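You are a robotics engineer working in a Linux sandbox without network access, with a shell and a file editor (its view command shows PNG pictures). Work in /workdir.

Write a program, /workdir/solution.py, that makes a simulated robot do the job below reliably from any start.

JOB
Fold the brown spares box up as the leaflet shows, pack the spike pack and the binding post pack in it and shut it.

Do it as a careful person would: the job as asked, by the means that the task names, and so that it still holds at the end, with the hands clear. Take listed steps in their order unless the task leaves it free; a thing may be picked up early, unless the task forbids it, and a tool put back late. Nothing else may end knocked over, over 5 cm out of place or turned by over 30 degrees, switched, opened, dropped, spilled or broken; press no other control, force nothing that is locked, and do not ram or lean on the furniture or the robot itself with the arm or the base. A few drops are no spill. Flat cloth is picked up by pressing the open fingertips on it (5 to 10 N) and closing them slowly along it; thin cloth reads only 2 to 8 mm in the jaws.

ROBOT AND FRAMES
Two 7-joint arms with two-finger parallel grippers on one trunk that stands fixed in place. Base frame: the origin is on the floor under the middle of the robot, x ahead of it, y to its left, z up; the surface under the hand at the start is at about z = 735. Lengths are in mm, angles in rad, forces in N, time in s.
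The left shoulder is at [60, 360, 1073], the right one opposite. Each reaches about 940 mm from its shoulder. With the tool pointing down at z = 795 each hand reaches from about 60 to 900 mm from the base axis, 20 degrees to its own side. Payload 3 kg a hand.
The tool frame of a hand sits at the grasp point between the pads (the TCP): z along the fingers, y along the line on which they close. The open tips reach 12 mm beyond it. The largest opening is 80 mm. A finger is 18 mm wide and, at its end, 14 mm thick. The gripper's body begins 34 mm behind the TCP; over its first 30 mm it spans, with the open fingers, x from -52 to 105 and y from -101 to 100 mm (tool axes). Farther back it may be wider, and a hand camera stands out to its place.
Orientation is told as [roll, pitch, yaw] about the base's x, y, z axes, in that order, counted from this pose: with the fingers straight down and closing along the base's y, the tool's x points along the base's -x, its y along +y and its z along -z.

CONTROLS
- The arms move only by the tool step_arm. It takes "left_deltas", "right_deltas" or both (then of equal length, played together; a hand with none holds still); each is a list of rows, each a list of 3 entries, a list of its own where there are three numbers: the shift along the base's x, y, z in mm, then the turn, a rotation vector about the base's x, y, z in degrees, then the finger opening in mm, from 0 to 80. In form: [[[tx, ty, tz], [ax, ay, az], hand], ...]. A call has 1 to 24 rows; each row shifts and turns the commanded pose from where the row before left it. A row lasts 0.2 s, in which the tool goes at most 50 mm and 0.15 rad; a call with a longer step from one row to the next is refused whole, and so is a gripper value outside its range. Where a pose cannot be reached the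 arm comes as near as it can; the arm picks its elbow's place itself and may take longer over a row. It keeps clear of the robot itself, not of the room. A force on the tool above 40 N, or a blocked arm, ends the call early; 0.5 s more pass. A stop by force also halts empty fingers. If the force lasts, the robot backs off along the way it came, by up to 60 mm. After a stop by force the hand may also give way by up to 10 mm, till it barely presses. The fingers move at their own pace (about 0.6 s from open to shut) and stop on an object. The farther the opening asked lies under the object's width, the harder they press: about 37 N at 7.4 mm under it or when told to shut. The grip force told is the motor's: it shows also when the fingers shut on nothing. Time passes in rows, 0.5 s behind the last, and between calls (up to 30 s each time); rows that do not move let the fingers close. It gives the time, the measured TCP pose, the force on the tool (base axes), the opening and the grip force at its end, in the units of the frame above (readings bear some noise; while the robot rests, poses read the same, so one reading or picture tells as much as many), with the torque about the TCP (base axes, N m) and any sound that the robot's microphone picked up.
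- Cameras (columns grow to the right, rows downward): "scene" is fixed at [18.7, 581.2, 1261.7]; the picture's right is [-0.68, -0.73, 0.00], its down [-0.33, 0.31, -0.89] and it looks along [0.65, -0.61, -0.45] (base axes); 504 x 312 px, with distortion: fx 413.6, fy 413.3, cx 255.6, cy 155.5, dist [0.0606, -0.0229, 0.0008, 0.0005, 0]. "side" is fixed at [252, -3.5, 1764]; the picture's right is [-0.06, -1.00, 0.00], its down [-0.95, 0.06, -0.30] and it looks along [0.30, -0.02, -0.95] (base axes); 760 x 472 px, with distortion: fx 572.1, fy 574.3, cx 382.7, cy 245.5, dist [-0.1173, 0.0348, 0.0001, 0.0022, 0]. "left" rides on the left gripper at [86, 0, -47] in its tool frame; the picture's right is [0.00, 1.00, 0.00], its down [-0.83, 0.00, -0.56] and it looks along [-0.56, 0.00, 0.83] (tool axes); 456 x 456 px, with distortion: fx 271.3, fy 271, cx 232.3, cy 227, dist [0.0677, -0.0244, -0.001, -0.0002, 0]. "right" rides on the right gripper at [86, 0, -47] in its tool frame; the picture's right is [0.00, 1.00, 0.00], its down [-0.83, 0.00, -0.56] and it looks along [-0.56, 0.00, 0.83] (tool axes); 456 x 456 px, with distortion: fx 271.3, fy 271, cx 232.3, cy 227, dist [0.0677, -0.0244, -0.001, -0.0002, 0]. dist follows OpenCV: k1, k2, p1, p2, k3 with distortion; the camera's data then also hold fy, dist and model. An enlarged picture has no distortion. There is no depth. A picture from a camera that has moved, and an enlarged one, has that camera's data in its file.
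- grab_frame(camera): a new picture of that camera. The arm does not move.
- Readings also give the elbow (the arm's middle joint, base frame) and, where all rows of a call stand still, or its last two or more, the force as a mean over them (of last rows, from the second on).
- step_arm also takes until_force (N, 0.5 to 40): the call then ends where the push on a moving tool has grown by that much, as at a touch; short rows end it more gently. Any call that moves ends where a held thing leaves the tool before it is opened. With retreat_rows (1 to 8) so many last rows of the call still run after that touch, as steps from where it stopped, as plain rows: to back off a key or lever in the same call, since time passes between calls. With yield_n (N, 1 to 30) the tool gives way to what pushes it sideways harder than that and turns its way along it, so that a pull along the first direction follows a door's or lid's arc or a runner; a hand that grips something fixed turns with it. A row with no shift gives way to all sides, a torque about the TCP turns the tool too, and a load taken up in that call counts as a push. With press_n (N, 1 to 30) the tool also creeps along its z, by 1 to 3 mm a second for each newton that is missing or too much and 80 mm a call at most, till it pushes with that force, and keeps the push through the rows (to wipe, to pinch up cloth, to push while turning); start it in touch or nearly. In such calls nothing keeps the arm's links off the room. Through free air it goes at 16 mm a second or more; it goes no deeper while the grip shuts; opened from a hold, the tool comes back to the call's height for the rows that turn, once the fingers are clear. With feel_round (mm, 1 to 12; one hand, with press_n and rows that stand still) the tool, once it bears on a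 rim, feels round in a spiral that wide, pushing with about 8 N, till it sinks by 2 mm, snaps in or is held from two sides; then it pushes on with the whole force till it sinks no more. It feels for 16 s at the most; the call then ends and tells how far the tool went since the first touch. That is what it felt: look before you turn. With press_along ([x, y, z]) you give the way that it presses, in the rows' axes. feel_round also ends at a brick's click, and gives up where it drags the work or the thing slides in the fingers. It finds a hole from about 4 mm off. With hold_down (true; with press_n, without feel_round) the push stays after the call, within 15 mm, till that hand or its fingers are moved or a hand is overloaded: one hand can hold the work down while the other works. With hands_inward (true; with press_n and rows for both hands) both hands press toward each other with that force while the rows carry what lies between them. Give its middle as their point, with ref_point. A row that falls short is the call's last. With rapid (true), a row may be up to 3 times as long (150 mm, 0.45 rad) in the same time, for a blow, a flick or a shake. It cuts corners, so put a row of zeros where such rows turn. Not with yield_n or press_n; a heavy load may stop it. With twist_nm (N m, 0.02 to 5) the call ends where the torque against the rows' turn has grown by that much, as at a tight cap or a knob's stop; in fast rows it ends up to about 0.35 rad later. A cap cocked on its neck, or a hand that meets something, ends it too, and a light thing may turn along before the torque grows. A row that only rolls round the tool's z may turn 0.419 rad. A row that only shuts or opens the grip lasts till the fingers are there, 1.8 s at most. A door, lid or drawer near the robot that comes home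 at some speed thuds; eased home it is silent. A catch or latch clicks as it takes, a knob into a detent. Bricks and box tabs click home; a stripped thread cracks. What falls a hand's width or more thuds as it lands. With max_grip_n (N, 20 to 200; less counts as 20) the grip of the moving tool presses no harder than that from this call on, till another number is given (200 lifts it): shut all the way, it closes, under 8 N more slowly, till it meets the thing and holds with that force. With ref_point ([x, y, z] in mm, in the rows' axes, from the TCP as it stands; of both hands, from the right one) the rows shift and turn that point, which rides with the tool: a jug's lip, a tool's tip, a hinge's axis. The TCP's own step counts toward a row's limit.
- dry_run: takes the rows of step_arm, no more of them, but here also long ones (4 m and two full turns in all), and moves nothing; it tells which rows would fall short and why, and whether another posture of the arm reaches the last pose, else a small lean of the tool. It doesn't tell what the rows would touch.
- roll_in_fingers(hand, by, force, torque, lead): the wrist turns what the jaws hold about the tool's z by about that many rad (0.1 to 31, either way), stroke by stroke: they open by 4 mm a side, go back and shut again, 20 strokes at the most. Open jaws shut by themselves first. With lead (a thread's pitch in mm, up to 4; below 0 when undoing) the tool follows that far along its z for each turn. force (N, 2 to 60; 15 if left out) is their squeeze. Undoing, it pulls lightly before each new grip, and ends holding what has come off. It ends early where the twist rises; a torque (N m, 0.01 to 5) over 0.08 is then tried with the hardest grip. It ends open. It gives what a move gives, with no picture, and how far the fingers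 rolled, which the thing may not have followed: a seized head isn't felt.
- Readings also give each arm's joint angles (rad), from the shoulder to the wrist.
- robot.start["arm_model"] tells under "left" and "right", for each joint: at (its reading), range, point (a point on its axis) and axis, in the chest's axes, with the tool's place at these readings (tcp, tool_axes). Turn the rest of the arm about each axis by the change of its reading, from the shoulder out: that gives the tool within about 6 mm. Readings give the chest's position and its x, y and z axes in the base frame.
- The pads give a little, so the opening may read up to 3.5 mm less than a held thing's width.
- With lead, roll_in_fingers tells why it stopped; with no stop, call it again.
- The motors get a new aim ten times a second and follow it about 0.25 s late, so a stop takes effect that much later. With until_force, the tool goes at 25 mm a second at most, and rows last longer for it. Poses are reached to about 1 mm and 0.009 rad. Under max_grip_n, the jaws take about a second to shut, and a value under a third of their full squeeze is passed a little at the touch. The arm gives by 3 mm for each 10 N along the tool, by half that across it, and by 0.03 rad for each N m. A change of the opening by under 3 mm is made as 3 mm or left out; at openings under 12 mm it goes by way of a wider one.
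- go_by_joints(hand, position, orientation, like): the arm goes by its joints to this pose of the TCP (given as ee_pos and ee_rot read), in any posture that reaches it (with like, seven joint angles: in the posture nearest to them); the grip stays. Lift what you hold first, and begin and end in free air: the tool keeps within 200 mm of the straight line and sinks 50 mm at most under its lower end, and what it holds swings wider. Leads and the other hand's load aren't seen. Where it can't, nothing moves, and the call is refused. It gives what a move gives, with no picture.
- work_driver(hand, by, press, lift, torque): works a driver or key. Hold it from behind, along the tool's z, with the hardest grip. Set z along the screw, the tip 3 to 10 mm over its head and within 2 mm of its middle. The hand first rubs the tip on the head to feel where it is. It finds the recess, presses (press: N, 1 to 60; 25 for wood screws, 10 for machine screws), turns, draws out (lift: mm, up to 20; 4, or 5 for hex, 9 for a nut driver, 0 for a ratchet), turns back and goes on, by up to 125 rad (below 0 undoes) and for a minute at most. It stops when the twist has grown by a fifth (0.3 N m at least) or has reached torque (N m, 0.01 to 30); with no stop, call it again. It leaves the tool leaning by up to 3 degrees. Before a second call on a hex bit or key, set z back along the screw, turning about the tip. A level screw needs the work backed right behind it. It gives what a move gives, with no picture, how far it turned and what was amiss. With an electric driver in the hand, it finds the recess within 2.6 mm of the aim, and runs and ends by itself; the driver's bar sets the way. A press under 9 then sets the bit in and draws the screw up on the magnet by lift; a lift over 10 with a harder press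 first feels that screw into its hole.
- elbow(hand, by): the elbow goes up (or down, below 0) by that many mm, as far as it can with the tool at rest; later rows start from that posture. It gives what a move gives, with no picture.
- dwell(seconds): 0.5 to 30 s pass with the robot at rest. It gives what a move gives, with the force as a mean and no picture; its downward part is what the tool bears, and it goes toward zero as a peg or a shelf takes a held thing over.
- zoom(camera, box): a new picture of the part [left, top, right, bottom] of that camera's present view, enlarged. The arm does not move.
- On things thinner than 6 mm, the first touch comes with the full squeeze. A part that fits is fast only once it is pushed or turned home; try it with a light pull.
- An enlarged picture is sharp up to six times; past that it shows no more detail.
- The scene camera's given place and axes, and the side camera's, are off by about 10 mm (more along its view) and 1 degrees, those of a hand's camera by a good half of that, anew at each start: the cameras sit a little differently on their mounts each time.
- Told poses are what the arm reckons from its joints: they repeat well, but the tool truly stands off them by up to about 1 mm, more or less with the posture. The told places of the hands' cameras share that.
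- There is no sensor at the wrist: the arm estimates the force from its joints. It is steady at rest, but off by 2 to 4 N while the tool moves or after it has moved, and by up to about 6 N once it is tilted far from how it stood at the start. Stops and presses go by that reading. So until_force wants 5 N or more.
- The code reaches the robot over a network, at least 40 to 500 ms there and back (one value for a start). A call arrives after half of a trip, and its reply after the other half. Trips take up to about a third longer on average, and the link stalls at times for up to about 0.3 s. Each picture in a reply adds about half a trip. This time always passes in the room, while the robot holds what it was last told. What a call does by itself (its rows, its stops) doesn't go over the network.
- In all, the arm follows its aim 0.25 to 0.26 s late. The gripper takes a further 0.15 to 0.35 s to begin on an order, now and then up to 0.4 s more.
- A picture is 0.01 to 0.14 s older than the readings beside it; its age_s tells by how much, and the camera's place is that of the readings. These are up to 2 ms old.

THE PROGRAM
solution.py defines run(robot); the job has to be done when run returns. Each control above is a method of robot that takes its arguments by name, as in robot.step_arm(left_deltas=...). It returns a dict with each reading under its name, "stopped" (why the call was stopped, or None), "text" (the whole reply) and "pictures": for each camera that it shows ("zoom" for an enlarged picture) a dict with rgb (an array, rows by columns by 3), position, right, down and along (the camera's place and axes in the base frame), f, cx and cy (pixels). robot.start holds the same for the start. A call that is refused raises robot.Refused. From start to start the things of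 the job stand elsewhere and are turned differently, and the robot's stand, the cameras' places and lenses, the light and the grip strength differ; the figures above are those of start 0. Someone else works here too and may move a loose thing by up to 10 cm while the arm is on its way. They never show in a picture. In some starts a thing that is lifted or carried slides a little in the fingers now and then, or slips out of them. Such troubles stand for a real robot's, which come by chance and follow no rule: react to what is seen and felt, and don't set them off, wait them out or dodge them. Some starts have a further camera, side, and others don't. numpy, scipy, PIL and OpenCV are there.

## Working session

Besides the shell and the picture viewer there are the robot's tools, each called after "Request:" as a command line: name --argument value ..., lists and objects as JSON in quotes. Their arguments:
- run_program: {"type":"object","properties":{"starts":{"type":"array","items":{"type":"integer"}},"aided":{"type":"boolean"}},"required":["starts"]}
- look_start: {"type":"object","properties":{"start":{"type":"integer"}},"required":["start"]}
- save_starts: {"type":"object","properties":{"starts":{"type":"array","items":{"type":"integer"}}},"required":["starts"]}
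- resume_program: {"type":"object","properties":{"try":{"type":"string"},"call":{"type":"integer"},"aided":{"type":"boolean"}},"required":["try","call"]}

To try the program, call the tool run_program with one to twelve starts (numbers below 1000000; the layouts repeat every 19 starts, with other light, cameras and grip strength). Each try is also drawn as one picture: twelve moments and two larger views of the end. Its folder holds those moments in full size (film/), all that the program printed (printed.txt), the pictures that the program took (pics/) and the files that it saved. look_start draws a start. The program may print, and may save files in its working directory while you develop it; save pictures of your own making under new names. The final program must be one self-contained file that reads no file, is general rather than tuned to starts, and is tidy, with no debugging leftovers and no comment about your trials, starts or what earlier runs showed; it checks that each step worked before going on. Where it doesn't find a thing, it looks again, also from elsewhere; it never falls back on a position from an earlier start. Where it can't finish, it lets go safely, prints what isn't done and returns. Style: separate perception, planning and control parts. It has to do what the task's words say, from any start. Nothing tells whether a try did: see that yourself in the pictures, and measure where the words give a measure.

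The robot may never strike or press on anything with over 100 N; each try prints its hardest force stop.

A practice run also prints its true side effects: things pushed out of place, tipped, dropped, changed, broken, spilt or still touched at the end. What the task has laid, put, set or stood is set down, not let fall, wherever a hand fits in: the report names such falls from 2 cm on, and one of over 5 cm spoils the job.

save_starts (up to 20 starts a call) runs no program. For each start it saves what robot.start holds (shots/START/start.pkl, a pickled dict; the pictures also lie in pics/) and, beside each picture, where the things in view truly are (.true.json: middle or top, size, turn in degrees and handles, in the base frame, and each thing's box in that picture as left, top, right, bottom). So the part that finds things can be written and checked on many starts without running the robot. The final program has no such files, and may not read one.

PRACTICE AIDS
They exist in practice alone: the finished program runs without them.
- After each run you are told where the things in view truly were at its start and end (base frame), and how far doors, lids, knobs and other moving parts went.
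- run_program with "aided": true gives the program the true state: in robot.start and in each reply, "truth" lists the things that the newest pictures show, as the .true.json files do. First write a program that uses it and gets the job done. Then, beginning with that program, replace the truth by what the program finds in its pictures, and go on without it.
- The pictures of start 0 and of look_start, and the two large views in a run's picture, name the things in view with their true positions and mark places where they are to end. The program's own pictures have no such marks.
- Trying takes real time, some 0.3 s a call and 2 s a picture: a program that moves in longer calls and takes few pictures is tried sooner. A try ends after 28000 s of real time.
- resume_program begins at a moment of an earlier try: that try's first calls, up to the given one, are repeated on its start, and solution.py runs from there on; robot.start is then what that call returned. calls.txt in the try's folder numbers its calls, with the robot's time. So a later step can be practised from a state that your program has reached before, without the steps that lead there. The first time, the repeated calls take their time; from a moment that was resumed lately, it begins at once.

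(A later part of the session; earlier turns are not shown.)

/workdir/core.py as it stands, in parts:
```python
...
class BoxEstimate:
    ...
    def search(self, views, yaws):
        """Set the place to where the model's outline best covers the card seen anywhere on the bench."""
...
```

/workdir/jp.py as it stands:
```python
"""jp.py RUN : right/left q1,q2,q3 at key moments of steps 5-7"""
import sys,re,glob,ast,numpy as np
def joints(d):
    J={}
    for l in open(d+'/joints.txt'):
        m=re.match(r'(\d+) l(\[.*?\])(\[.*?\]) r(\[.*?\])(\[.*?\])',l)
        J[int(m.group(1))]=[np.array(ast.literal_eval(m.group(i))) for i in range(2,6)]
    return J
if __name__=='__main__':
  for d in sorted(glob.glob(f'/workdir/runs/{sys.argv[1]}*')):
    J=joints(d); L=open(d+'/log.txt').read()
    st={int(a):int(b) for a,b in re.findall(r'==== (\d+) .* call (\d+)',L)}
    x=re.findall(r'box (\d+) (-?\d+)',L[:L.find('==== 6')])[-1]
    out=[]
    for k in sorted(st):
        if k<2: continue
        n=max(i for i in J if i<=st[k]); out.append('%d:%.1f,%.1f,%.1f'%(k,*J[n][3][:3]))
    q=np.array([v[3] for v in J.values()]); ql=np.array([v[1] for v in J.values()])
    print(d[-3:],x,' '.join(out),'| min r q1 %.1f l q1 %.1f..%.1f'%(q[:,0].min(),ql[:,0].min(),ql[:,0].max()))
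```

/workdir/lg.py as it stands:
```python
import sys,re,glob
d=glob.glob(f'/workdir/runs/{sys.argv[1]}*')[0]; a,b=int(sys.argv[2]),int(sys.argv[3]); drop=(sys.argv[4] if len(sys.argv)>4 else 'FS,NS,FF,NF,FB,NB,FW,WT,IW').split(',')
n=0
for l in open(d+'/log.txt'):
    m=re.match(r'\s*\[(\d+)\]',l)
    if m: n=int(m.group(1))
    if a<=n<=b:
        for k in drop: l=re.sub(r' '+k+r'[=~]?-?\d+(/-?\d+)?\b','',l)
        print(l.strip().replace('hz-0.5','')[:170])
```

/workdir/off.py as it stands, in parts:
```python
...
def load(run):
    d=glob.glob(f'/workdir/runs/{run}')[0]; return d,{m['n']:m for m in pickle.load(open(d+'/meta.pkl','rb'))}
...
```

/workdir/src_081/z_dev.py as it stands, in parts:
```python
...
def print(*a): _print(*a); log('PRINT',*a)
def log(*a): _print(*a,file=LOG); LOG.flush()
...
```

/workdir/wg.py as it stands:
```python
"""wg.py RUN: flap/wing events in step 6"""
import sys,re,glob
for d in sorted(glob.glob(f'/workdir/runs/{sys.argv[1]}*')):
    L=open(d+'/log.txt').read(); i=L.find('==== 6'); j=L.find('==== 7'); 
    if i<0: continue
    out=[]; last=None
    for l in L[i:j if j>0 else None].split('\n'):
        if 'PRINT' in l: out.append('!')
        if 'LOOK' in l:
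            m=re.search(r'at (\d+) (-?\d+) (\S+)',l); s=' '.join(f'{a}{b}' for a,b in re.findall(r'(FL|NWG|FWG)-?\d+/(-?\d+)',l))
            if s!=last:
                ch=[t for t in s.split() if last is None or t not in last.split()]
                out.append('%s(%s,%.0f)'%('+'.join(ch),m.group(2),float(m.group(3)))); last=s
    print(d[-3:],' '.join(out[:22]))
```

```bash
cd /workdir && ls *.py | tr '\n' ' '; python3 - <<'E'
from jp import joints
import re,numpy as np
np.set_printoptions(precision=2,suppress=True,linewidth=200)
for s in ('195','206'):
    d='runs/082_start'+s
    J=joints(d); L=open(d+'/log.txt').read()
    st={int(a):int(b) for a,b in re.findall(r'==== (\d+) .* call (\d+)',L)}
    print(s,st)
    pos={int(m.group(1)):m.group(2) for m in re.finditer(r'\[(\d+)\] \d+s.*?(R\(.*?\))',L)}
    for n in sorted(J):
        if st[5]-2<=n<=st[6]+14 and n in pos: print(n,pos[n],J[n][2].round(),J[n][3])
E
```

```text
build.py core.py ctx.py e.py ed.py fb.py fb2.py jp.py lay.py lg.py lib.py lib_aided.py mont.py off.py s7.py sh.py sm.py solution.py surv.py tones.py wg.py 195 {0: 0, 1: 12, 2: 59, 3: 121, 4: 179, 5: 246, 6: 269}
245 R(-92,-58,25.3) [ 233. -408. 1346.] [-0.61  0.38  0.81  2.79  0.69  0.06 -2.16]
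246 R(-92,-58,89.9) [ 141. -340. 1389.] [-0.77  0.01  1.04  2.82  0.9   0.39 -2.21]
247 R(-92,-58,90.1) [ 141. -340. 1389.] [-0.77  0.01  1.03  2.82  0.9   0.39 -2.21]
248 R(-92,-58,91.0) [ 140. -338. 1389.] [-0.77  0.    1.04  2.82  0.9   0.39 -2.21]
249 R(-92,-58,150.9) [  52. -268. 1386.] [-0.68 -0.36  0.94  2.82  0.97  0.74 -2.2 ]
251 R(-0,82,259.9) [  18. -137. 1308.] [-1.02 -0.78  1.39  2.3   0.85  1.18 -0.14]
252 R(-1,82,119.2) [  64. -105. 1277.] [-1.26 -0.81  1.81  2.35  1.08  0.91 -0.27]
253 R(-0,82,119.2) [ 156. -245. 1363.] [-1.91 -0.25  2.46  2.43  0.3   0.53  0.24]
255 R(-1,81,65.0) [ 174. -200. 1334.] [-1.94 -0.42  2.53  2.4   0.58  0.46  0.04]
256 R(-1,82,20.2) [ 184. -162. 1301.] [-1.93 -0.57  2.56  2.35  0.82  0.42 -0.12]
257 R(-1,82,20.3) [ 184. -162. 1301.] [-1.93 -0.57  2.56  2.35  0.82  0.42 -0.12]
258 R(-1,83,20.3) [ 184. -161. 1301.] [-1.93 -0.57  2.56  2.35  0.82  0.42 -0.12]
259 R(-1,83,20.2) [ 170. -137. 1285.] [-1.84 -0.64  2.53  2.23  0.8   0.49  0.06]
260 R(-1,-44,168.1) [ 217. -294. 1351.] [-2.38 -0.35  2.31  2.47  1.51  1.52 -1.14]
261 R(-1,-99,172.2) [ 291. -280. 1289.] [-2.55 -0.66  2.27  2.35  1.57  2.09 -1.29]
266 R(-1,-100,171.9) [ 293. -277. 1287.] [-2.54 -0.68  2.25  2.35  1.58  2.1  -1.29]
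267 R(-1,-180,172.1) [ 324. -296. 1254.] [-2.65 -0.82  2.16  2.24  1.48  2.28 -1.35]
268 R(-2,-315,129.7) [ 211.  -91. 1182.] [-1.81 -1.21  1.61  2.48  1.37  1.27 -1.1 ]
270 R(-1,-323,99.9) [ 227. -101. 1182.] [-1.87 -1.19  1.7   2.46  1.41  1.2  -1.14]
271 R(-1,-324,100.0) [ 216. -234. 1331.] [-2.06 -0.53  1.92  2.51  0.91  0.65 -0.9 ]
273 R(-1,-321,8.5) [ 281. -234. 1278.] [-2.38 -0.71  2.29  2.42  1.25  0.58 -1.15]
274 R(-1,-316,2.6) [ 283. -232. 1274.] [-2.38 -0.72  2.31  2.41  1.27  0.58 -1.15]
275 R(-1,-315,1.7) [ 284. -233. 1275.] [-2.39 -0.72  2.32  2.41  1.27  0.56 -1.15]
276 R(-1,-315,1.7) [ 283. -233. 1275.] [-2.39 -0.72  2.32  2.41  1.27  0.56 -1.15]
277 R(-1,-316,3.1) [ 281. -226. 1273.] [-2.36 -0.72  2.31  2.42  1.26  0.53 -1.12]
278 R(-0,-330,8.2) [ 282. -228. 1272.] [-2.36 -0.73  2.29  2.42  1.24  0.55 -1.12]
279 R(-0,-330,8.4) [ 282. -228. 1273.] [-2.36 -0.73  2.29  2.42  1.24  0.55 -1.12]
280 R(0,-329,59.1) [ 265. -291. 1318.] [-2.5  -0.55  2.2   2.39  1.09  0.89 -1.18]
282 R(-1,-330,110.4) [ 225. -301. 1349.] [-2.36 -0.41  2.02  2.43  0.93  0.91 -1.06]
283 R(-0,-324,129.3) [ 188. -258. 1356.] [-1.95 -0.41  1.78  2.55  0.72  0.63 -0.78]
206 {0: 0, 1: 12, 2: 26, 3: 74, 4: 133, 5: 198, 6: 218, 7: 292, 8: 309, 9: 348}
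197 R(-91,-57,26.4) [ 266. -362. 1327.] [-0.24  0.46  0.61  2.58  0.45  0.11 -1.77]
198 R(-92,-57,90.6) [ 201. -352. 1368.] [-0.36  0.23  0.75  2.62  0.53  0.29 -1.77]
199 R(-91,-57,90.5) [ 201. -353. 1367.] [-0.35  0.23  0.75  2.62  0.53  0.29 -1.77]
200 R(-91,-57,151.2) [ 132. -326. 1390.] [-0.4  -0.01  0.8   2.62  0.65  0.52 -1.8 ]
202 R(0,81,259.1) [ 201. -318. 1365.] [-0.09  0.25  0.74  2.   -0.2   0.98  0.69]
203 R(-0,83,120.1) [ 271. -313. 1318.] [-0.    0.5   0.62  2.07 -0.45  0.7   0.84]
205 R(0,83,65.3) [ 297. -303. 1291.] [ 0.07  0.61  0.53  2.05 -0.52  0.62  0.9 ]
206 R(-0,81,19.5) [ 315. -293. 1265.] [ 0.12  0.71  0.46  2.02 -0.58  0.55  0.93]
207 R(0,81,19.7) [ 315. -293. 1266.] [ 0.12  0.7   0.46  2.02 -0.58  0.55  0.93]
208 R(0,84,19.7) [ 315. -293. 1266.] [ 0.12  0.7   0.46  2.02 -0.58  0.55  0.93]
209 R(1,84,19.7) [ 313. -289. 1267.] [ 0.14  0.7   0.45  2.02 -0.57  0.55  0.99]
210 R(2,-42,168.2) [ 209. -650. 1092.] [-1.34  1.44  1.28  2.42 -0.28  0.47 -0.01]
211 R(1,-98,172.5) [ 159. -668. 1032.] [-1.5   1.62  1.24  2.35 -0.04  0.71 -0.3 ]
215 R(1,-99,172.2) [ 161. -669. 1038.] [-1.5   1.6   1.24  2.35 -0.01  0.72 -0.33]
216 R(1,-179,172.3) [ 132. -678. 1081.] [-1.59  1.46  1.23  2.27  0.12  0.93 -0.42]
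217 R(-1,-312,129.9) [ 176. -465. 1359.] [-1.2   0.32  1.02  2.43 -0.49  0.6   0.21]
219 R(0,-323,100.8) [ 192. -485. 1344.] [-1.12  0.4   0.89  2.41 -0.6   0.56  0.25]
221 R(0,-320,8.1) [ 247. -522. 1287.] [-0.91  0.64  0.62  2.33 -0.87  0.43  0.43]
222 R(1,-316,2.4) [ 252. -521. 1283.] [-0.89  0.65  0.6   2.32 -0.89  0.42  0.45]
223 R(1,-315,2.0) [ 252. -520. 1283.] [-0.88  0.65  0.6   2.32 -0.89  0.41  0.45]
224 R(1,-315,2.0) [ 252. -520. 1283.] [-0.88  0.65  0.6   2.32 -0.89  0.41  0.45]
225 R(1,-311,15.8) [ 271. -446. 1307.] [-0.53  0.53  0.41  2.31 -1.16  0.59  0.89]
226 R(1,-323,21.4) [ 266. -448. 1311.] [-0.55  0.52  0.4   2.31 -1.15  0.59  0.84]
227 R(1,-323,21.7) [ 266. -447. 1311.] [-0.55  0.51  0.4   2.31 -1.15  0.59  0.84]
228 R(1,-323,70.2) [ 216. -483. 1332.] [-0.94  0.44  0.71  2.4  -0.63  0.48  0.28]
230 R(1,-326,17.6) [ 245. -508. 1298.] [-0.87  0.59  0.58  2.34 -0.71  0.4   0.3 ]
231 R(1,-293,37.9) [ 241. -489. 1313.] [-0.84  0.53  0.65  2.39 -0.68  0.42  0.36]
232 R(1,-281,37.6) [ 247. -473. 1316.] [-0.76  0.51  0.6   2.39 -0.73  0.42  0.45]
```

```bash
cd /workdir && python3 - <<'E'
import pickle,glob
f=sorted(glob.glob('shots/*/start.pkl'))[0]
s=pickle.load(open(f,'rb'))
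import pprint
pprint.pprint(s['arm_model']['right'],width=200)
E
python3 wg.py 082
```

```text
{'at': [0.18029, -0.21485, 0.1213, 2.37871, 0.03124, 0.97564, 0.28135],
 'axis': [[0.0, 0.0, 1.0], [-0.1793, 0.9838, 0.0], [-0.2097, -0.0382, 0.977], [-0.2943, 0.9554, -0.0258], [0.7959, 0.23, -0.5601], [-0.2776, 0.9607, 0.0001], [0.0006, 0.0003, -1.0]],
 'point': [[60.0, -360.0, 0.0], [60.0, -360.0, 0.0], [-6.3, -372.1, 308.7], [70.7, -347.9, 326.2], [419.9, -244.3, 179.4], [419.9, -244.3, 179.4], [504.5, -219.8, 72.5]],
 'range': [[-2.86234, 2.86234], [-1.72788, 1.72788], [-2.86234, 2.86234], [0.10472, 3.03687], [-2.86234, 2.86234], [-0.57596, 3.12414], [-3.64774, 2.07694]],
 'slides': [False, False, False, False, False, False, False],
 'tcp': [504.6, -219.8, -27.5],
 'tool_axes': [[-1.0, 0.0001, -0.0006], [0.0001, 1.0, 0.0003], [0.0006, 0.0003, -1.0]]}
191 FL0(-27,-0) FL12(-27,-0) FL55(-25,-0) NWG6(-26,-0) NWG60(-11,10) NWG97(-11,9) FWG0(-11,10) !
194 FL0(-135,1) ! FL4(-139,0) FL6(-139,0) FL28(-125,0) !
195 FL0(-154,0) FL1(-152,0) !
196 FL0(-79,0) FL13(-78,0) FL56(-76,0) NWG12(-76,0) NWG95(-74,1) FWG12(-74,1) FWG94(-75,0)
197 FL0(-111,0) FL13(-110,0) FL58(-108,-0) FL57+NWG3(-108,-0) NWG82(-100,4) NWG100(-100,4) FWG12(-100,4) FWG95(-101,3)
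199 FL0(-111,1) FL12(-109,1) FL52(-102,0) NWG9(-102,0) NWG96(-101,1) FWG11(-101,1) FWG94(-101,0)
201 FL-0(-77,1) FL11(-74,1) FL54(-70,1) NWG11(-70,0) NWG97(-69,1) FWG12(-70,1) FWG96(-69,0)
204 FL0(-70,0) FL12(-69,0) FL57(-65,0) NWG2(-66,0) NWG10(-65,0) NWG94(-64,1) FL56+FWG6(-63,0) FWG95(-61,-1)
205 ! FL-0(-154,0) FL12(-147,0) FL55(-142,-0) FL54+NWG0(-142,-0) NWG4(-141,1) NWG78(-134,7) NWG98(-134,7) ! FWG0(-147,-0) FWG12(-147,-0) FWG99(-146,-0)
206 FL0(-115,1) FL12(-115,1) FL48(-106,1) NWG4(-106,0) NWG76(-98,7) NWG99(-98,7) FWG8(-99,6) FWG95(-100,6)
207 FL0(-113,0) FL10(-109,0) FL54(-105,0) NWG4(-104,0) NWG94(-103,2) FWG12(-103,2) FWG91(-104,1)
208 FL-0(-75,1) ! FL10(-77,1) FL18(-72,0) FL56(-69,0) NWG4(-68,0) NWG80(-62,4) FL55+NWG99(-63,4) FWG3(-63,4) FWG91(-63,2)
```

```bash
cd /workdir && python3 lg.py 082_start206 209 240; echo; python3 - <<'E'
import re,glob
for d in sorted(glob.glob('runs/082*')):
    L=open(d+'/log.txt').read(); i=L.find('==== 6')
    ls=[l for l in L[i:].split('\n') if re.match(r'\s+\[\d+\] \d+s',l)]
    k=[j for j,l in enumerate(ls) if (m:=re.search(r'FL[=~](\d+)',l)) and int(m.group(1))>60]
    if not k: continue
    out=[]
    for l in ls[k[0]-1:k[0]+4]:
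        F=re.search(r'R\(.*?\) F(\S+)',l); fl=re.search(r'FL([=~]\d+)',l); b=re.search(r'box (\d+) (\S+)',l); lf=re.search(r'L\(.*?\) F(\S+)',l)
        out.append(f"{F and F.group(1)} {fl and fl.group(1)} y{b.group(2)}"+(f' L{lf.group(1)}' if lf else ''))
    print(d[-3:],' | '.join(out))
E
```

```text
[209] 494s R(1,84,19.7) F0,-1,-0 w9 g22 | | box 540 -108 0.1
[210] 499s R(2,-42,168.2) F3,3,1 w10 g23 | BW=68 | box 539 -117 0.7 z82 hz1.5
[211] 502s R(1,-98,172.5) F3,2,7 w9 g23 | BW=88 | box 538 -115 0.7 z87 
[212] 505s L(1,-112,249.0) F1,2,-1 w80 g0 | BW=88 | box 538 -115 0.7 z87 
[213] 507s L(1,-111,188.4) F1,1,-1 w80 g0 | BW=88 | box 538 -115 0.7 z87 
[214] 510s L(0,-111,181.2) F2,1,21 w80 g0 | BW=88 | box 538 -115 0.7 z87 
[215] 512s R(1,-99,172.2) F3,3,-1 w33 g0 | BW=88 | box 538 -115 0.7 z87 
[216] 515s R(1,-179,172.3) F4,3,-1 w33 g0 | BW=88 | box 540 -115 0.0 z87 
[217] 518s R(-1,-312,129.9) F1,1,-1 w57 g0 | BW=88 | box 539 -115 0.5 z87 
[218] LOOK r at 538 -115 0.7 err -1.0 -0.4 0.2 q 0.94 0.95 BW90/88 FL1/0 TILT90
[218] end of step at 538 -115 0.7 err -1.0 -0.4 0.2 q  BW90/88 FL1/0 TILT90
==== 6 fold the flap and the wings call 218
[219] 520s R(0,-323,100.8) F1,0,-1 w57 g0 | BW=88 | box 539 -114 0.4 z87 
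[220] LOOK r at 538 -115 0.7 err -1.0 -1.1 0.3 q 0.93 BW90/88 FL0/0 TILT90
[221] 523s R(0,-320,8.1) F2,1,1 w57 g0 | BW=88 | box 539 -114 0.4 z87 
[222] 525s R(1,-316,2.4) F0,-2,-1 w57 g0 | BW=88 | box 539 -114 0.4 z87 
[223] 526s R(1,-315,2.0) F1,-11,15 w57 g0 | BW=88 | box 539 -114 0.4 z87 
[224] 528s R(1,-315,2.0) F1,-13,15 w55 g14 | BW=88 | box 539 -114 0.4 z87 
[225] 532s R(1,-311,15.8) F3,-12,12 w52 g4 | BW=88 FL=33 | box 539 -114 0.4 z87 
[226] 535s R(1,-323,21.4) F1,2,-2 w51 g0 | BW=88 FL=12 | box 539 -114 0.4 z87 
[227] 537s R(1,-323,21.7) F1,1,-2 w71 g0 | BW=88 FL=12 | box 539 -114 0.4 z87 
[228] 538s R(1,-323,70.2) F1,1,-1 w56 g0 | BW=88 FL=12 | box 538 -114 0.5 z87 
[229] LOOK r at 538 -115 0.7 err -0.6 -0.4 0.2 q 0.90 BW90/88 FL11/12 TILT90
[230] 541s R(1,-326,17.6) F1,1,-0 w50 g0 | BW=88 FL=12 | box 538 -114 0.5 z87 
[231] 546s R(1,-293,37.9) F2,-4,-0 w50 g2 | BW=90 FL=66 | box 538 -106 0.6 z87 
[232] 548s R(1,-281,37.6) F1,-3,0 w50 g2 | BW=90 FL=84 | box 538 -106 0.6 z87 
[233] 550s R(1,-281,37.6) F1,-3,0 w50 g2 | BW=90 FL=84 | box 538 -106 0.6 z87 
[234] 559s L(-0,-119,180.2) F1,-1,20 w80 g0 R(1,-280,37.5) F1,-3,0 w50 g1 | BW=90 FL=84 | box 538 -106 0.6 z87 
[235] 562s R(0,-327,71.1) F1,-1,-2 w50 g0 | BW=90 FL=49 | box 538 -106 0.6 z87 
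[236] 564s R(0,-327,110.1) F2,1,-2 w50 g0 | BW=90 FL=49 | box 538 -106 0.6 z87 
[237] 565s R(0,-330,130.2) F2,-0,-2 w57 g0 | BW=91 FL=48 | box 538 -106 0.6 z87 
[238] LOOK r at 538 -106 0.6 err 0.6 0.4 -0.0 q 0.98 0.97 BW90/91 FL46/48 TILT90
[239] 569s R(-108,-213,100.3) F2,-1,-1 w57 g0 | BW=91 FL=48 | box 538 -106 0.5 z87 
[240] LOOK r at 540 -106 0.4 err 1.8 -0.1 -0.1 q 0.96 BW90/91 FL46/48 TILT90

191 1,-0,1 =12 y-27 | -0,-4,0 =78 y-27 | -1,-5,1 =95 y-27 | -1,-4,1 =95 y-27 | -0,-4,1 =95 y-27 L-0,-3,22
196 -0,-1,0 =13 y-78 | 1,-3,1 =78 y-77 | -1,-3,1 =95 y-77 | -1,-3,1 =95 y-77 | 0,-1,1 =96 y-77 L3,-2,24
197 -1,0,-1 =13 y-111 | 2,-4,0 =80 y-110 | -0,-3,-1 =99 y-110 | -0,-3,-0 =99 y-110 | -0,-2,-0 =99 y-110 L-3,-4,26
199 -1,2,1 =12 y-109 | -3,-3,1 =72 y-104 | -0,-3,2 =90 y-104 | -0,-3,2 =90 y-104 | -0,-3,2 =91 y-104 L0,1,24
201 -1,-2,0 =11 y-74 | -1,-5,1 =75 y-70 | -1,-5,2 =93 y-70 | -1,-4,2 =93 y-70 | -1,-4,2 =94 y-70 L-0,1,25
204 0,1,-0 =12 y-69 | -1,-2,-0 =79 y-68 | -0,-3,1 =97 y-68 | -0,-3,1 =98 y-68 | 0,-2,1 =98 y-68 L-2,-2,24
205 0,-0,-1 =12 y-147 | 1,-2,1 =76 y-144 | 0,-1,1 =94 y-144 | 0,-1,1 =94 y-144 | 0,-1,1 =94 y-144 L-1,-4,22
206 1,1,-0 =12 y-114 | 2,-4,-0 =66 y-106 | 1,-3,0 =84 y-106 | 1,-3,0 =84 y-106 | 1,-3,0 =84 y-106 L1,-1,20
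207 -2,1,-0 =10 y-109 | -4,-5,4 =75 y-106 | -4,-3,6 =92 y-106 | -2,-2,3 =93 y-106 | -2,-2,2 =93 y-106 L-2,1,24
208 -2,2,1 =18 y-72 | -1,-4,-1 =78 y-71 | -1,-3,1 =96 y-70 | -1,-3,1 =96 y-70 | -1,-3,1 =96 y-70 L2,-4,23
```

```bash
cd /workdir && python3 lg.py 082_start206 348 385 FS,NS,FF,NF,FB,NB,FW,WT,IW,FWG,NWG; echo; n=$(grep -o '==== 9.*call [0-9]*' runs/082_start199/log.txt | grep -o '[0-9]*$'); python3 lg.py 082_start199 $((n+8)) $((n+32)) FS,NS,FF,NF,FB,NB,FW,WT,IW,FWG,NWG
```

```text
[348] LOOK l at 540 -102 -0.3 err 1.2 -0.7 -0.0 q 0.97 BW37/37 LID1/-1 FL48/48
pack 348 spike [573. -84.  89.] miss 2.3 ([572.0, -81.0, 749.0], -90.0)
pack 348 bindi [ 509. -134.   89.] miss 1.9 ([509.0, -132.0, 749.0], -90.0)
[348] end of step at 540 -102 -0.3 err 1.2 -0.7 -0.0 q  BW37/37 LID1/-1 FL48/48
==== 9 shut the lid call 348
[349] 834s L(1,83,130.8) F1,0,-0 w62 g0 | BW=37 FL=48 | box 539 -102 -0.2
[350] LOOK l at 540 -102 -0.3 err 0.9 -0.8 -0.1 q 1.00 BW37/37 LID1/-1 FL48/48
[351] 837s L(1,83,63.6) F1,0,-0 w40 g0 | BW=37 FL=48 | box 539 -102 -0.2
[352] 839s L(2,84,55.6) F1,2,6 w40 g0 | BW=37 FL=48 | box 539 -102 -0.2
[353] 842s R(44,-315,77.0) F2,-0,-1 w72 g0 | BW~37 FL=48 | box 539 -102 -0.2
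[354] 847s R(42,-157,189.5) F2,-1,0 w72 g0 | BW~37 LID=4 FL=48 | box 539 -102 -0.2
[355] 851s R(41,-39,142.2) F-0,-1,0 w72 g1 | BW~37 LID=34 FL=48 | box 539 -102 -0.2
[356] 854s R(42,-56,111.4) F0,1,2 w72 g0 | BW=90 LID=36 FL=48 | box 539 -102 -0.2
[357] 855s L(0,83,89.7) F2,0,-2 w40 g0 | BW=90 LID=36 FL=48 | box 539 -101 -0.2
[358] 856s L(0,155,167.4) F2,1,-1 w40 g0 | BW=90 LID=36 FL=48 | box 539 -100 -0.5
[359] LOOK l at 540 -101 -0.6 err 1.3 -0.6 -0.1 q 1.00 BW90/90 LID38/36 FL48/48
[360] 860s R(42,-33,80.0) F2,1,0 w72 g0 | BW=90 LID=67 FL=48 | box 539 -98 -0.8
[361] 864s R(-1,-71,65.0) F1,1,1 w72 g1 | BW=90 LID=67 FL=48 | box 540 -96 -1.1
[362] LOOK l at 542 -97 -1.1 err 1.2 -0.7 0.0 q 0.98 BW90/90 LID68/67 FL48/48
[363] 866s R(1,-63,61.3) F1,-1,-2 w72 g0 | BW=90 LID=66 FL=48 | box 541 -94 -1.0
[364] 868s L(1,118,69.0) F2,1,-1 w40 g0 | BW=90 LID=65 FL=48 | box 541 -94 -1.0
[365] 872s L(1,86,59.0) F0,19,3 w40 g1 | BW=84 LID=69 FL=74 | box 542 -95 -1.8
[366] 874s R(2,-66,66.2) F-2,-13,13 w71 g0 | BW=84 LID=70 FL=73 | box 543 -95 -1.8
[367] 875s R(1,-66,67.3) F-6,-20,21 w71 g0 | BW=85 LID=70 FL=72 | box 543 -95 -1.2
[368] 876s R(3,-64,69.3) F-2,-3,2 w72 g0 | BW=85 LID=70 FL=64 | box 542 -98 -1.8
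!! stopped in row 2 (right hand): the force on the tool passed its limit at 42 N (the readings are from after the stop); the commanded pose is now the measured one
PRINT shutting the lid: stopped in row 2 (right hand): the force on the tool passed its limit at 42 N (the readings are from after the stop); the commanded pose is now th
[369] 878s L(1,93,110.6) F1,4,-1 w40 g0 | BW=85 LID=70 FL=-18 | box 543 -98 -1.8
[370] 879s R(2,-64,109.2) F1,1,-2 w72 g0 | BW=85 LID=58 FL=3 | box 543 -98 -1.8
[371] 880s R(2,-64,110.8) F1,0,-1 w72 g0 | BW=85 LID=58 FL=4 | box 543 -98 -1.8
[372] 883s R(2,-64,272.0) F1,2,-2 w72 g0 | BW=85 LID=59 FL=4 | box 543 -98 -1.7
[373] 886s R(2,-369,269.5) F1,2,-2 w72 g0 | BW=83 LID=60 FL=5 | box 543 -98 -1.7
[374] 887s R(3,-369,270.6) F1,2,-2 w72 g0 | BW=83 LID=61 FL=5 | box 543 -98 -1.7
[375] 888s R(3,-369,270.5) F1,2,-1 w72 g0 | BW=83 LID=61 FL=5 | box 543 -98 -1.7
[376] 890s L(-133,109,149.7) F-0,-1,0 w80 g0 | BW=45 LID=37 FL=6 | box 543 -98 -1.7
[377] LOOK l at 545 -98 -1.6 err 1.6 -0.9 0.1 q 0.95 0.95 BW45/45 LID35/37 FL48/6 TILT-0
pack 377 spike [593. -89.   2.] miss 3.5 ([576.0, -78.0, 749.0], 89.0)
pack 377 bindi [ 519. -134.  -86.] miss 3.3 ([513.0, -128.0, 749.0], 89.0)
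[378] 894s L(1,82,129.8) F1,0,0 w40 g0 | BW~45 LID=37 FL~6 | box 543 -97 -1.7
[379] LOOK l at 544 -98 -1.6 err 0.8 -0.5 0.1 q 1.00 BW45/45 LID35/37 FL48/6
[380] 896s L(0,84,64.9) F0,2,-0 w40 g0 | BW=45 LID~37 FL~6 | box 543 -98 -1.7
[381] 898s L(1,84,55.2) F-0,2,7 w40 g0 | BW=45 LID~37 FL~6 | box 543 -98 -1.7
[382] 901s R(44,-315,75.9) F0,1,-2 w72 g0 | BW=45 LID=37 FL~6 | box 543 -98 -1.7
[383] 907s R(44,-155,189.0) F1,-1,-2 w72 g0 | BW~45 LID=37 FL=6 | box 543 -97 -1.7
[384] 911s R(43,-39,145.5) F2,-3,4 w72 g0 | BW~45 LID=57 FL=6 | box 543 -97 -1.7
[385] 913s R(43,-54,116.3) F2,1,9 w72 g0 | BW=74 LID=57 FL=6 | box 543 -98 -1.7

[394] 842s R(43,-53,112.0) F-1,1,3 w72 g0 | BW=90 LID=38 FL=52 | box 540 -103 0.0
[395] 843s L(0,86,89.0) F-2,2,1 w40 g0 | BW=90 LID=38 FL=52 | box 540 -103 -0.0
[396] 844s L(-1,159,167.6) F-3,2,-1 w40 g0 | BW=90 LID=38 FL=52 | box 540 -102 -0.1
[397] LOOK l at 540 -101 -0.1 err 0.5 0.9 0.0 q 1.00 BW90/90 LID38/38 FL50/52
[398] 847s R(43,-29,80.0) F-1,-0,-0 w72 g0 | BW=90 LID=68 FL=52 | box 539 -102 -0.2
[399] 850s R(1,-69,65.3) F-0,1,1 w72 g0 | BW=90 LID=67 FL=52 | box 540 -98 -0.7
[400] LOOK l at 540 -98 -0.8 err 0.3 0.7 -0.1 q 0.91 BW90/90 LID67/67 FL50/52
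[401] 852s R(0,-62,61.8) F0,-0,1 w72 g0 | BW=90 LID=66 FL=52 | box 540 -94 -0.9
[402] 854s L(1,116,67.5) F-0,1,1 w40 g0 | BW=90 LID=65 FL=52 | box 540 -93 -0.8
[403] 858s L(1,79,59.2) F1,9,0 w40 g0 | BW=85 LID=70 FL=92 | box 540 -93 -1.0
[404] 859s R(1,-63,63.6) F-3,-2,7 w72 g1 | BW=88 LID=68 FL=99 | box 540 -93 -1.0
[405] 860s R(1,-62,62.2) F-0,2,4 w72 g1 | BW=90 LID=70 FL=106 | box 541 -93 -1.0
[406] 861s R(0,-62,55.8) F-1,-2,2 w72 g0 | BW=87 LID=82 FL=107 | box 541 -93 -1.0
[407] 862s L(0,95,62.6) F2,-1,1 w40 g0 | BW=87 LID=83 FL=92 | box 541 -94 -1.0
[408] 864s R(-0,-59,52.9) F-1,0,3 w72 g0 | BW=87 LID=87 FL=91 | box 541 -94 -1.0
[409] 865s R(0,-58,50.4) F0,2,3 w72 g0 | BW=87 LID=91 FL=89 | box 541 -94 -1.0
[410] 866s R(-0,-58,48.1) F-2,2,2 w72 g0 | BW=88 LID=95 FL=85 | box 540 -94 -1.0
[411] 867s L(0,135,128.4) F-1,-0,0 w40 g0 | BW=88 LID=95 FL=85 | box 540 -94 -1.0
[412] 868s R(-0,-64,55.6) F-2,-1,-1 w72 g0 | BW=88 LID=95 FL=85 | box 540 -94 -1.0
[413] 870s R(0,-64,154.2) F-2,0,-0 w72 g0 | BW=88 LID=95 FL=85 | box 540 -94 -1.0
[414] 871s R(-0,-65,269.7) F-0,2,0 w72 g0 | BW=88 LID=95 FL=85 | box 540 -94 -1.0
[415] 874s R(1,-374,270.0) F-1,0,-1 w72 g0 | BW=88 LID=95 FL=85 | box 540 -94 -1.0
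[416] 876s L(-131,106,149.8) F-2,2,0 w80 g0 | BW=88 LID=95 FL=85 | box 540 -94 -1.0
[417] LOOK l at 542 -93 -0.9 err 1.7 0.5 0.2 q 0.89 0.90 BW82/88 LID97/95 FL51/85 TILT-0
[417] end of step at 542 -93 -0.9 err 1.7 0.5 0.2 q  BW82/88 LID97/95 FL51/85
PRINT DONE 876.5
[418] 878s R(1,-374,270.7) F-1,1,-2 w72 g0 | BW=88 LID=95 FL=85 | box 540 -94 -1.0
```

```bash
cd /workdir && python3 - <<'E'
import re,glob,collections
D=collections.defaultdict(list)
for d in sorted(glob.glob('runs/082*')+glob.glob('runs/081*')):
    L=open(d+'/log.txt').read().split('\n'); 
    for i,l in enumerate(L):
        if 'LOOK r ' in l and re.search(r'R\(\S+,(6[89]|7[01])\.\d\)',L[i-1]):
            for k in ('FS','NS','FL','NWG','FWG'):
                m=re.search(r'\b'+k+r'(-?\d+)/(-?\d+)',l)
                if m and int(m.group(2))<25 and (int(m.group(1))>2 or int(m.group(2))>0): D[k].append(f'{m.group(1)}/{m.group(2)}')
for k,v in D.items(): print(k,' '.join(v))
E
python3 lg.py 082_start191 262 300 FS,NS,FF,NF,FB,NB,FW,WT,IW,FL | cut -c1-150 | head -40
```

```text
FL 11/12 13/12 11/13 13/13 11/12 11/11 11/12 12/12 11/12 9/10 16/18
NWG 12/9 7/6 14/12 7/3 12/9 15/11 5/2 13/10 3/0 3/0 3/0 3/0 3/0 3/0 3/0 3/0 7/4 6/4 8/4 7/4
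FWG 15/12 15/12 16/12 14/11 14/12 11/6 15/12 11/8 15/12 7/3
FS 6/6 11/11 12/12 11/12 12/12 15/15 8/8 2/2 14/14 11/12 9/9 3/4 12/12 4/4 13/13
NS 7/7 5/5 13/13 2/2 14/14 12/11 9/10 8/8 12/11 5/6 12/12 3/4 11/11 7/6 13/12 4/4 13/13
[262] 554s R(-1,-324,18.1) F1,-0,1 w50 g0 | BW=88 | box 635 -27 -0.3 z87 
[263] 560s R(-2,-285,36.5) F-0,-4,0 w51 g1 | BW=88 | box 635 -27 -0.3 z87 
[264] 562s R(-2,-273,36.4) F-1,-5,1 w51 g2 | BW=88 | box 634 -27 -0.2 z87 
[265] 563s R(-2,-273,36.4) F-1,-4,1 w51 g2 | BW=88 | box 634 -27 -0.2 z87 
[266] 572s L(-3,-113,181.1) F-0,-3,22 w80 g0 R(-2,-273,36.4) F-0,-4,1 w51 g1 | BW=88 | box 634 -27 -0.2 z87 
[267] 575s R(-2,-318,71.3) F-0,-0,-0 w50 g0 | BW=88 | box 635 -26 -0.3 z87 
[268] 576s R(-2,-319,109.1) F1,-1,0 w50 g0 | BW=88 | box 635 -26 -0.3 z87 
[269] 577s R(-2,-321,130.0) F2,0,1 w57 g0 | BW=88 | box 635 -27 -0.3 z87 
[270] LOOK r at 632 -25 -0.3 err -2.4 2.1 0.0 q 0.98 0.98 BW90/88 TILT90
[271] 581s R(-111,-211,100.1) F1,-0,-1 w57 g0 | BW=88 | box 635 -27 -0.5 z87 
[272] LOOK r at 634 -26 -0.4 err -1.0 0.7 0.1 q 0.93 BW90/88 TILT90
[273] 583s R(-108,-211,8.9) F-0,0,0 w57 g0 | BW=88 | box 635 -27 -0.5 z87 
[274] 585s R(-102,-212,2.2) F-2,0,3 w57 g0 | BW=88 | box 635 -27 -0.5 z87 
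[275] 586s R(-102,-212,1.4) F-8,1,15 w57 g0 | BW=88 | box 635 -27 -0.4 z87 
[276] 592s R(-101,-212,1.4) F-7,1,13 w56 g9 | BW=88 | box 635 -27 -0.4 z87 
[277] 595s R(-97,-211,15.1) F-2,1,9 w50 g0 | BW=88 NWG=6 | box 635 -27 -0.2 z87 
[278] 597s R(-110,-211,22.0) F2,1,-1 w51 g0 | BW=88 NWG=6 | box 635 -27 -0.2 z87 
[279] 599s R(-110,-211,22.2) F1,1,-1 w72 g0 | BW=88 NWG=6 | box 635 -27 -0.2 z87 
[280] 600s R(-109,-211,70.6) F0,-0,-1 w57 g0 | BW=89 NWG=6 | box 635 -27 -0.2 z87 
[281] LOOK r at 634 -26 -0.3 err -0.3 0.4 -0.1 q 0.93 BW90/89 NWG7/6 TILT91
[282] 602s R(-114,-211,17.4) F0,-1,-0 w50 g0 | BW=88 NWG=6 | box 635 -27 -0.2 z87 
[283] 607s R(-94,-213,36.7) F-6,1,-1 w52 g3 | BW=90 LID=5 NWG=44 | box 622 -13 8.7 z87 
[284] 610s R(-63,-217,25.2) F-6,-0,5 w52 g3 | BW=90 NWG=92 | box 621 -13 9.2 z87 
[285] 616s R(-57,-218,13.9) F-7,0,11 w52 g3 | BW=90 NWG=120 | box 620 -13 9.5 z87 
[286] 616s R(-57,-218,13.5) F-7,-1,12 w52 g2 | BW=90 NWG=122 | box 620 -13 9.5 z87 
[287] 625s L(-7,-125,180.1) F8,-1,18 w78 g0 R(-57,-218,13.1) F-6,-1,11 w52 g2 | BW=90 NWG=124 | box 620 -12 9.6 z87 
[288] 630s R(-127,-207,71.3) F-1,-1,-1 w50 g0 | BW=91 NWG=60 | box 620 -12 9.6 z87 
[289] 631s R(-127,-206,110.7) F0,1,-1 w50 g0 | BW=91 NWG=60 | box 620 -13 9.5 z87 
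[290] 633s R(-41,-320,150.2) F1,-1,-1 w80 g0 | BW=91 NWG=60 | box 620 -13 9.5 z87 
[291] LOOK r at 618 -11 9.5 err -1.6 1.2 0.0 q 0.66 0.93 BW91/91 NWG61/60 TILT91
[292] 636s R(-109,-212,99.6) F3,-0,-1 w58 g0 | BW=91 NWG=60 | box 620 -13 9.3 z87 
[293] LOOK r at 619 -12 9.3 err -0.7 1.0 -0.1 q 0.91 BW91/91 NWG60/60 TILT91
[294] 638s R(-100,-210,40.5) F2,-1,1 w50 g0 | BW=91 NWG=60 | box 620 -13 9.3 z87 
[295] 641s R(-70,-212,38.3) F-1,-0,0 w50 g0 | BW=91 NWG=80 | box 620 -13 9.3 z87 
[296] 644s R(-39,-212,25.1) F-2,0,4 w50 g1 | BW=91 NWG=137 | box 620 -13 9.3 z87 
[297] 650s R(-32,-212,12.2) F-0,-0,5 w50 g0 | BW=91 NWG=163 | box 620 -13 9.3 z87 
[298] 650s R(-31,-212,10.8) F1,-0,5 w50 g0 | BW=91 NWG=166 | box 620 -13 9.3 z87 
[299] 659s L(-7,-126,180.1) F5,-0,19 w79 g0 R(-31,-212,10.7) F0,-0,5 w50 g1 | BW=91 NWG=166 | box 619 -12 9.6 z87 
[300] 664s R(-105,-212,71.8) F2,-0,-1 w50 g0 | BW=91 NWG=97 | box 619 -12 9.6 z87 
```

```bash
cd /workdir && cat src/b_see.py | sed -n 1,215p
```

```text
# ======================================================================== perception

MAP_CELL = 4.0
MAP_X = np.arange(200.0, 1000.0, MAP_CELL)
MAP_Y = np.arange(-720.0, 620.0, MAP_CELL)


def hand_solids(opening, with_camera):
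    """Boxes that cover a hand and its wrist, in the tool frame."""
    half = opening / 2
    solids = [cuboid((-33, 33), (-103, 103), (-115, -33)), cuboid((-54, -24), (-22, 22), (-80, -41)),
              cuboid((-62, 62), (-62, 62), (-330, -115))]
    for sign in (1, -1):
        solids += [cuboid((-12, 12), (sign * (half - 2), sign * (half + 18)), (-8, TIP + 2)),
                   cuboid((-13, 13), (sign * (half - 2), sign * (half + 30)), (-35, -8))]
    return solids + ([cuboid((30, 108), (-24, 24), (-115, -31))] if with_camera else [])


class Camera:
    """What is learned about a hand camera: the error of its mount, the colour of grey in it and how warm card looks."""

    def __init__(self):
        self.mount = np.zeros(6)
        self.cast = None
        self.card_tone = 0.55

    def learn_cast(self, views):
        """The bench is the least warm of the large plain areas."""
        tones = np.vstack([view.tones[view.clear & (view.rgb[..., 1] > 50)] for view in views])
        plain = tones[np.abs(tones[:, 1]) < 0.3]
        self.cast = np.percentile(plain, 8, axis=0)
        for _ in range(3):
            self.cast = np.median(plain[np.abs(plain[:, 1] - self.cast[1]) < 0.06], axis=0)

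    def learn_colours(self, views, box_solids):
        self.learn_cast(views)
        tones = np.concatenate([view.tones[view.clear & view.draw(box_solids), 1] for view in views])
        if len(tones):
            self.card_tone = float(np.clip(np.median(tones) - self.cast[1], 0.4, 0.65))
        for view in views:
            view.classify()


class View:
    """One picture of a hand camera, freed of distortion and split into colours."""

    def __init__(self, camera, picture, robot_solids):
        self.camera = camera
        self.focal = vec(picture['f'], picture.get('fy', picture['f']))
        self.centre = vec(picture['cx'], picture['cy'])
        self.told_position = np.asarray(picture['position'], float)
        self.told_axes = np.column_stack([picture['right'], picture['down'], picture['along']])
        self.shape = picture['rgb'].shape[:2]
        matrix = vec((self.focal[0], 0, self.centre[0]), (0, self.focal[1], self.centre[1]), (0, 0, 1))
        maps = cv2.initUndistortRectifyMap(matrix, np.asarray(picture.get('dist', np.zeros(5)), float), None,
                                           matrix, self.shape[::-1], cv2.CV_32FC1)
        self.rgb = cv2.remap(picture['rgb'].astype(np.float32), *maps, cv2.INTER_LINEAR)
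        logs = np.log(cv2.GaussianBlur(self.rgb, (0, 0), 0.7) + 4)
        self.tones = logs[..., :1] - logs[..., 1:]
        inside = (maps[0] > 1) & (maps[0] < self.shape[1] - 2) & (maps[1] > 1) & (maps[1] < self.shape[0] - 2)
        self.clear = inside & ~self.draw(robot_solids)
        if camera.cast is None:
            camera.learn_cast([self])
        self.classify()

    def classify(self):
        redness, tone = np.moveaxis(self.tones - self.camera.cast, 2, 0)
        self.warmth = self.rgb[..., 0] - self.rgb[..., 2] * math.exp(self.camera.cast[1])
        self.card = (tone > 0.71 * self.camera.card_tone) & (redness < np.minimum(0.6 * tone + 0.1, 1.0))
        self.bench = (np.abs(tone) < 0.15) & (np.abs(redness) < 0.1) & self.clear
        self.pack = {'binding post pack': (redness > np.clip(0.7 * tone, 0.45, 1.1)) & self.clear,
                     'spike pack': (redness < -0.3) & (tone < 0.3 + redness / 2) & self.clear}

    def pose(self, mount=None):
        mount = self.camera.mount if mount is None else mount
        return (self.told_position + self.told_axes @ mount[:3],
                self.told_axes @ cv2.Rodrigues(np.radians(mount[3:]))[0])

    def local(self, points, mount=None):
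        position, axes = self.pose(mount)
        return (points - position) @ axes

    def pixels(self, local):
        return self.centre + self.focal * local[..., :2] / np.maximum(local[..., 2:], 1.0)

    def project(self, points, mount=None):
        return self.pixels(self.local(points, mount))

    def on_level(self, pixels, z):
        """Where the rays through these pixels meet a level plane."""
        position, axes = self.pose()
        rays = np.column_stack([(pixels - self.centre) / self.focal, np.ones(len(pixels))]) @ axes.T
        return position + rays * ((z - position[2]) / np.minimum(rays[:, 2:], -1e-3))

    def draw(self, solids, near=8.0):
        """The pixels that these convex solids cover."""
        mask = np.zeros(self.shape, np.uint8)
        for solid in solids:
            local = self.local(solid)
            front, behind = local[local[:, 2] > near], local[local[:, 2] <= near]
            if len(front) == 0:
                continue
            cuts = [a + (b - a) * (near - a[2]) / (b[2] - a[2]) for a in front for b in behind]
            pixels = self.pixels(np.vstack([front] + cuts))
            cv2.fillConvexPoly(mask, cv2.convexHull(np.round(pixels * 16).astype(np.int32)), 1, shift=4)
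        return mask > 0

    @staticmethod
    def sample(image, pixels):
        pixels = pixels.astype(np.float32)
        return cv2.remap(image.astype(np.float32), pixels[..., 0], pixels[..., 1], cv2.INTER_LINEAR)

    def from_above(self, mask):
        """A mask laid onto the map of the bench; rows go along x."""
        cells = np.stack(np.meshgrid(MAP_X, MAP_Y, [BENCH_Z], indexing='ij'), axis=-1)[:, :, 0]
        local = self.local(cells)
        return (self.sample(mask, self.pixels(local)) > 0.5) & (local[..., 2] > 20)


Matches = namedtuple('Matches', 'view which normal pixel expected')


def match_outline(view, place, folds, reach):
    """Find the edge of the card near each point of the outline that the model shows in this view."""
    which = np.arange(len(RIM_POINT))
    axes, shifts = rim_frames(place, folds, which)
    points = turned(axes, RIM_POINT) + shifts
    sight = view.pose()[0] - points
    cut, face = turned(axes, RIM_CUT), turned(axes, RIM_FACE)
    local = view.local(points)
    pixel = view.pixels(local)
    tangent = view.project(points + turned(axes, RIM_ALONG)) - pixel
    length = np.linalg.norm(tangent, axis=1) + 1e-9
    normal = np.column_stack([tangent[:, 1], -tangent[:, 0]]) / length[:, None]
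    normal *= np.sign(np.sum(normal * (view.project(points + cut + face) - pixel), axis=1))[:, None]
    on_outline = (np.sum(sight * cut, axis=1) > 0) != (np.sum(sight * face, axis=1) > 0)
    keep = on_outline & (local[:, 2] > 30) & (length > 0.25) & np.all((pixel > 4) & (pixel < view.shape[0] - 5), axis=1)
    which, pixel, normal = which[keep], pixel[keep], normal[keep]
    if len(which) == 0:
        return Matches(view, which, normal, pixel, 0)

    def profile(image, steps):
        return view.sample(image, pixel[:, None] + normal[:, None] * np.asarray(steps, float)[:, None])

    covered = view.draw(panel_solids(place, folds))
    keep = ((profile(covered, (2, 3, 4, 5)).max(axis=1) < 0.5) & (profile(covered, (-3, -2)).min(axis=1) > 0.5)
            & (profile(view.clear, (-4, 0, 4)).min(axis=1) > 0.9))
    steps = np.arange(-reach - 3, reach + 4)
    card, warmth, clear = (profile(image, steps) for image in (view.card, view.warmth, view.clear))
    at = np.arange(3, len(steps) - 3)
    is_edge = ((card[:, at - 2] > 0.5) & (card[:, at - 3] > 0.5) & (card[:, at + 2] < 0.5) & (card[:, at + 3] < 0.5)
               & (clear[:, at + 3] > 0.9))
    drop = np.where(is_edge, warmth[:, at - 1] - warmth[:, at + 1], 0) / (1 + (steps[at] / (1.5 * reach)) ** 2)
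    best = at[drop.argmax(axis=1)]
    window = np.take_along_axis(warmth, best[:, None] + np.arange(-3, 4), axis=1)
    inner, outer = window[:, :2].mean(axis=1), window[:, -2:].mean(axis=1)
    share = np.clip((window[:, 2:5] - outer[:, None]) / np.maximum(inner - outer, 1)[:, None], -0.1, 1.1)
    offset = steps[best] + share.sum(axis=1) - 1.5
    found = keep & (drop.max(axis=1) > 0) & (inner - outer > 6)
    return Matches(view, which[found], normal[found], (pixel + normal * offset[:, None])[found], int(keep.sum()))


class BoxEstimate:
    """The place of the box and the angles of its creases, kept up to date from pictures."""

    def __init__(self):
        self.place = None
        self.folds = dict.fromkeys(PANELS, 0.0)
        self.doubt = dict.fromkeys(PANELS, 0.0)

    def solids(self):
        return list(panel_solids(self.place, self.folds))

    def expect(self, name, angle, doubt=3.0):
        self.folds[name], self.doubt[name] = angle, doubt

    def trust(self, doubt):
        """The creases folded so far have been measured and will stay much as they are."""
        self.doubt = {name: min(old, doubt) for name, old in self.doubt.items()}

    def fit(self, views, reaches=(14, 7, 4, 3), cameras=()):
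        """Fit the place, the folded creases and the mounts of these cameras to the outline; tell the share that fits."""
        loose = [name for name in PANELS if self.doubt[name] > 0]
        prior = vec(*self.place, *[self.folds[name] for name in loose], *[0] * 6 * len(cameras))
        spread = vec(30, 30, 10, *[self.doubt[name] for name in loose], *(6, 6, 8, 0.8, 0.8, 0.8) * len(cameras))
        state = np.concatenate([prior[:3 + len(loose)]] + [camera.mount for camera in cameras])

        def unpack(x):
            mounts = dict(zip(cameras, x[3 + len(loose):].reshape(-1, 6)))
            return Place(*x[:3]), {**self.folds, **dict(zip(loose, x[3:]))}, mounts

        def misses(x):
            place, folds, mounts = unpack(x)
            return np.concatenate([np.sum(m.normal * (m.view.project(rim_points(place, folds, m.which),
                                                                     mounts.get(m.view.camera)) - m.pixel), axis=1)
                                   for m in matches])

        for reach in reaches:
            matches = [match_outline(view, *unpack(state)[:2], reach) for view in views]
            if sum(len(m.which) for m in matches) < 25:
                return 0.0
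            for scale in (reach / 2, reach / 4, reach / 6):
                miss = misses(state)
                slopes = np.column_stack([(misses(state + 0.01 * e) - miss) / 0.01 for e in np.eye(len(state))])
                weighted = slopes.T / (1 + (miss / scale) ** 2)
                state = state - np.linalg.solve(weighted @ slopes + np.diag(spread ** -2.0),
                                                weighted @ miss + (state - prior) / spread ** 2)
            for camera, mount in unpack(state)[2].items():
                camera.mount = mount
        self.place, self.folds, _ = unpack(state)
        return float(np.sum(np.abs(misses(state)) < 1.2) / max(sum(m.expected for m in matches), 60))

    def search(self, views, yaws):
        """Set the place to where the model's outline best covers the card seen anywhere on the bench."""
        card = np.any([view.from_above(view.card & view.clear) for view in views], axis=0)
```

```bash
cd /workdir && for s in 199 204 208; do n=$(grep -B3 '!! stopped' runs/082_start$s/log.txt | grep -o '^ *\[[0-9]*\]' | tr -d ' []' | sed -n 3p); echo "== $s $n"; python3 lg.py 082_start$s $((n-6)) $((n+1)) FF,NF,FB,NB,FW,WT,IW | cut -c1-140; done
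```

```text
== 199 54
[48] 74s R(118,22,100.3) F-2,1,-1 w65 g0 |  | box 538 -193 2.1
[49] LOOK r at 539 -192 2.0 err 1.1 1.1 -0.1 q 0.96
[50] 76s R(118,20,10.1) F-2,2,3 w62 g0 |  | box 538 -193 2.1
[51] 78s R(112,21,2.2) F0,1,0 w62 g0 |  | box 538 -193 2.1
[52] 79s R(111,21,1.8) F6,-0,15 w62 g0 |  | box 538 -193 2.1
[53] 81s R(113,21,1.7) F8,-0,15 w58 g9 |  | box 537 -194 1.8
[54] 84s R(110,22,16.8) F-2,1,3 w60 g0 | FS=6 | box 537 -193 1.2
!! stopped in row 13 (right hand): the force on the tool passed its limit at 40 N (the readings are from after the stop); the commanded pose
PRINT folding the far side: stopped in row 13 (right hand): the force on the tool passed its limit at 40 N (the readings are from after the 
[55] 86s R(110,21,109.3) F-0,-0,-0 w55 g0 | FS=6 | box 537 -193 1.1
== 204 85
[79] LOOK r at 586 -177 -0.7 err -0.8 1.6 -0.1 q 0.96 0.96 FS2/2
[80] 103s R(117,22,100.6) F-1,-0,1 w65 g0 | FS=2 | box 586 -178 -0.6
[81] LOOK r at 585 -176 -0.7 err -0.9 2.5 -0.1 q 0.90 FS1/2
[82] 105s R(116,23,9.0) F-0,0,0 w62 g0 | FS=2 | box 586 -178 -0.6
[83] 106s R(111,22,2.1) F4,1,2 w62 g1 | FS=2 | box 586 -178 -0.6
[84] 108s R(111,22,1.7) F11,0,15 w62 g1 | FS=2 | box 586 -179 -0.7
[85] 109s R(114,22,2.0) F0,-0,0 w56 g0 | FS=2 | box 583 -178 -1.1
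!! stopped in row 1 (left hand): the force on the tool passed its limit at 40 N (the readings are from after the stop); the commanded pose i
PRINT folding the far side: stopped in row 1 (left hand): the force on the tool passed its limit at 40 N (the readings are from after the st
[86] 110s R(115,22,109.3) F-1,1,0 w56 g0 | FS=4 | box 582 -178 -1.2
== 208 304
[298] 588s R(-0,-321,100.2) F-0,2,0 w58 g0 | FS=90 NS=90 BW=88 | box 585 -75 0.4 z87 
[299] LOOK r at 583 -75 0.7 err -2.0 0.2 0.3 q 0.97 BW90/88 FL1/-0 TILT90
[300] 590s R(-1,-320,9.0) F-1,1,2 w58 g0 | FS=90 NS=90 BW=88 | box 585 -75 0.4 z87 
[301] 591s R(-0,-314,2.5) F-1,-3,2 w58 g1 | FS=90 NS=90 BW=88 | box 585 -75 0.4 z87 
[302] 592s R(-0,-314,2.1) F0,-10,17 w58 g0 | FS=90 NS=90 BW=88 | box 585 -75 0.4 z87 
[303] 594s R(-0,-316,1.7) F-1,-13,17 w54 g13 | FS=90 NS=90 BW=88 | box 585 -75 0.4 z87 
[304] 598s R(-0,-314,16.9) F-3,1,5 w57 g0 | FS=90 NS=90 BW=90 FL=10 | box 585 -71 0.3 z87 
!! stopped in row 15 (right hand): the force on the tool passed its limit at 40 N (the readings are from after the stop); the commanded pose
PRINT folding the flap: stopped in row 15 (right hand): the force on the tool passed its limit at 40 N (the readings are from after the stop
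[305] 600s R(-1,-314,108.4) F-1,1,-0 w51 g0 | FS=90 NS=90 BW=89 FL=10 | box 586 -72 0.2 z87 
```

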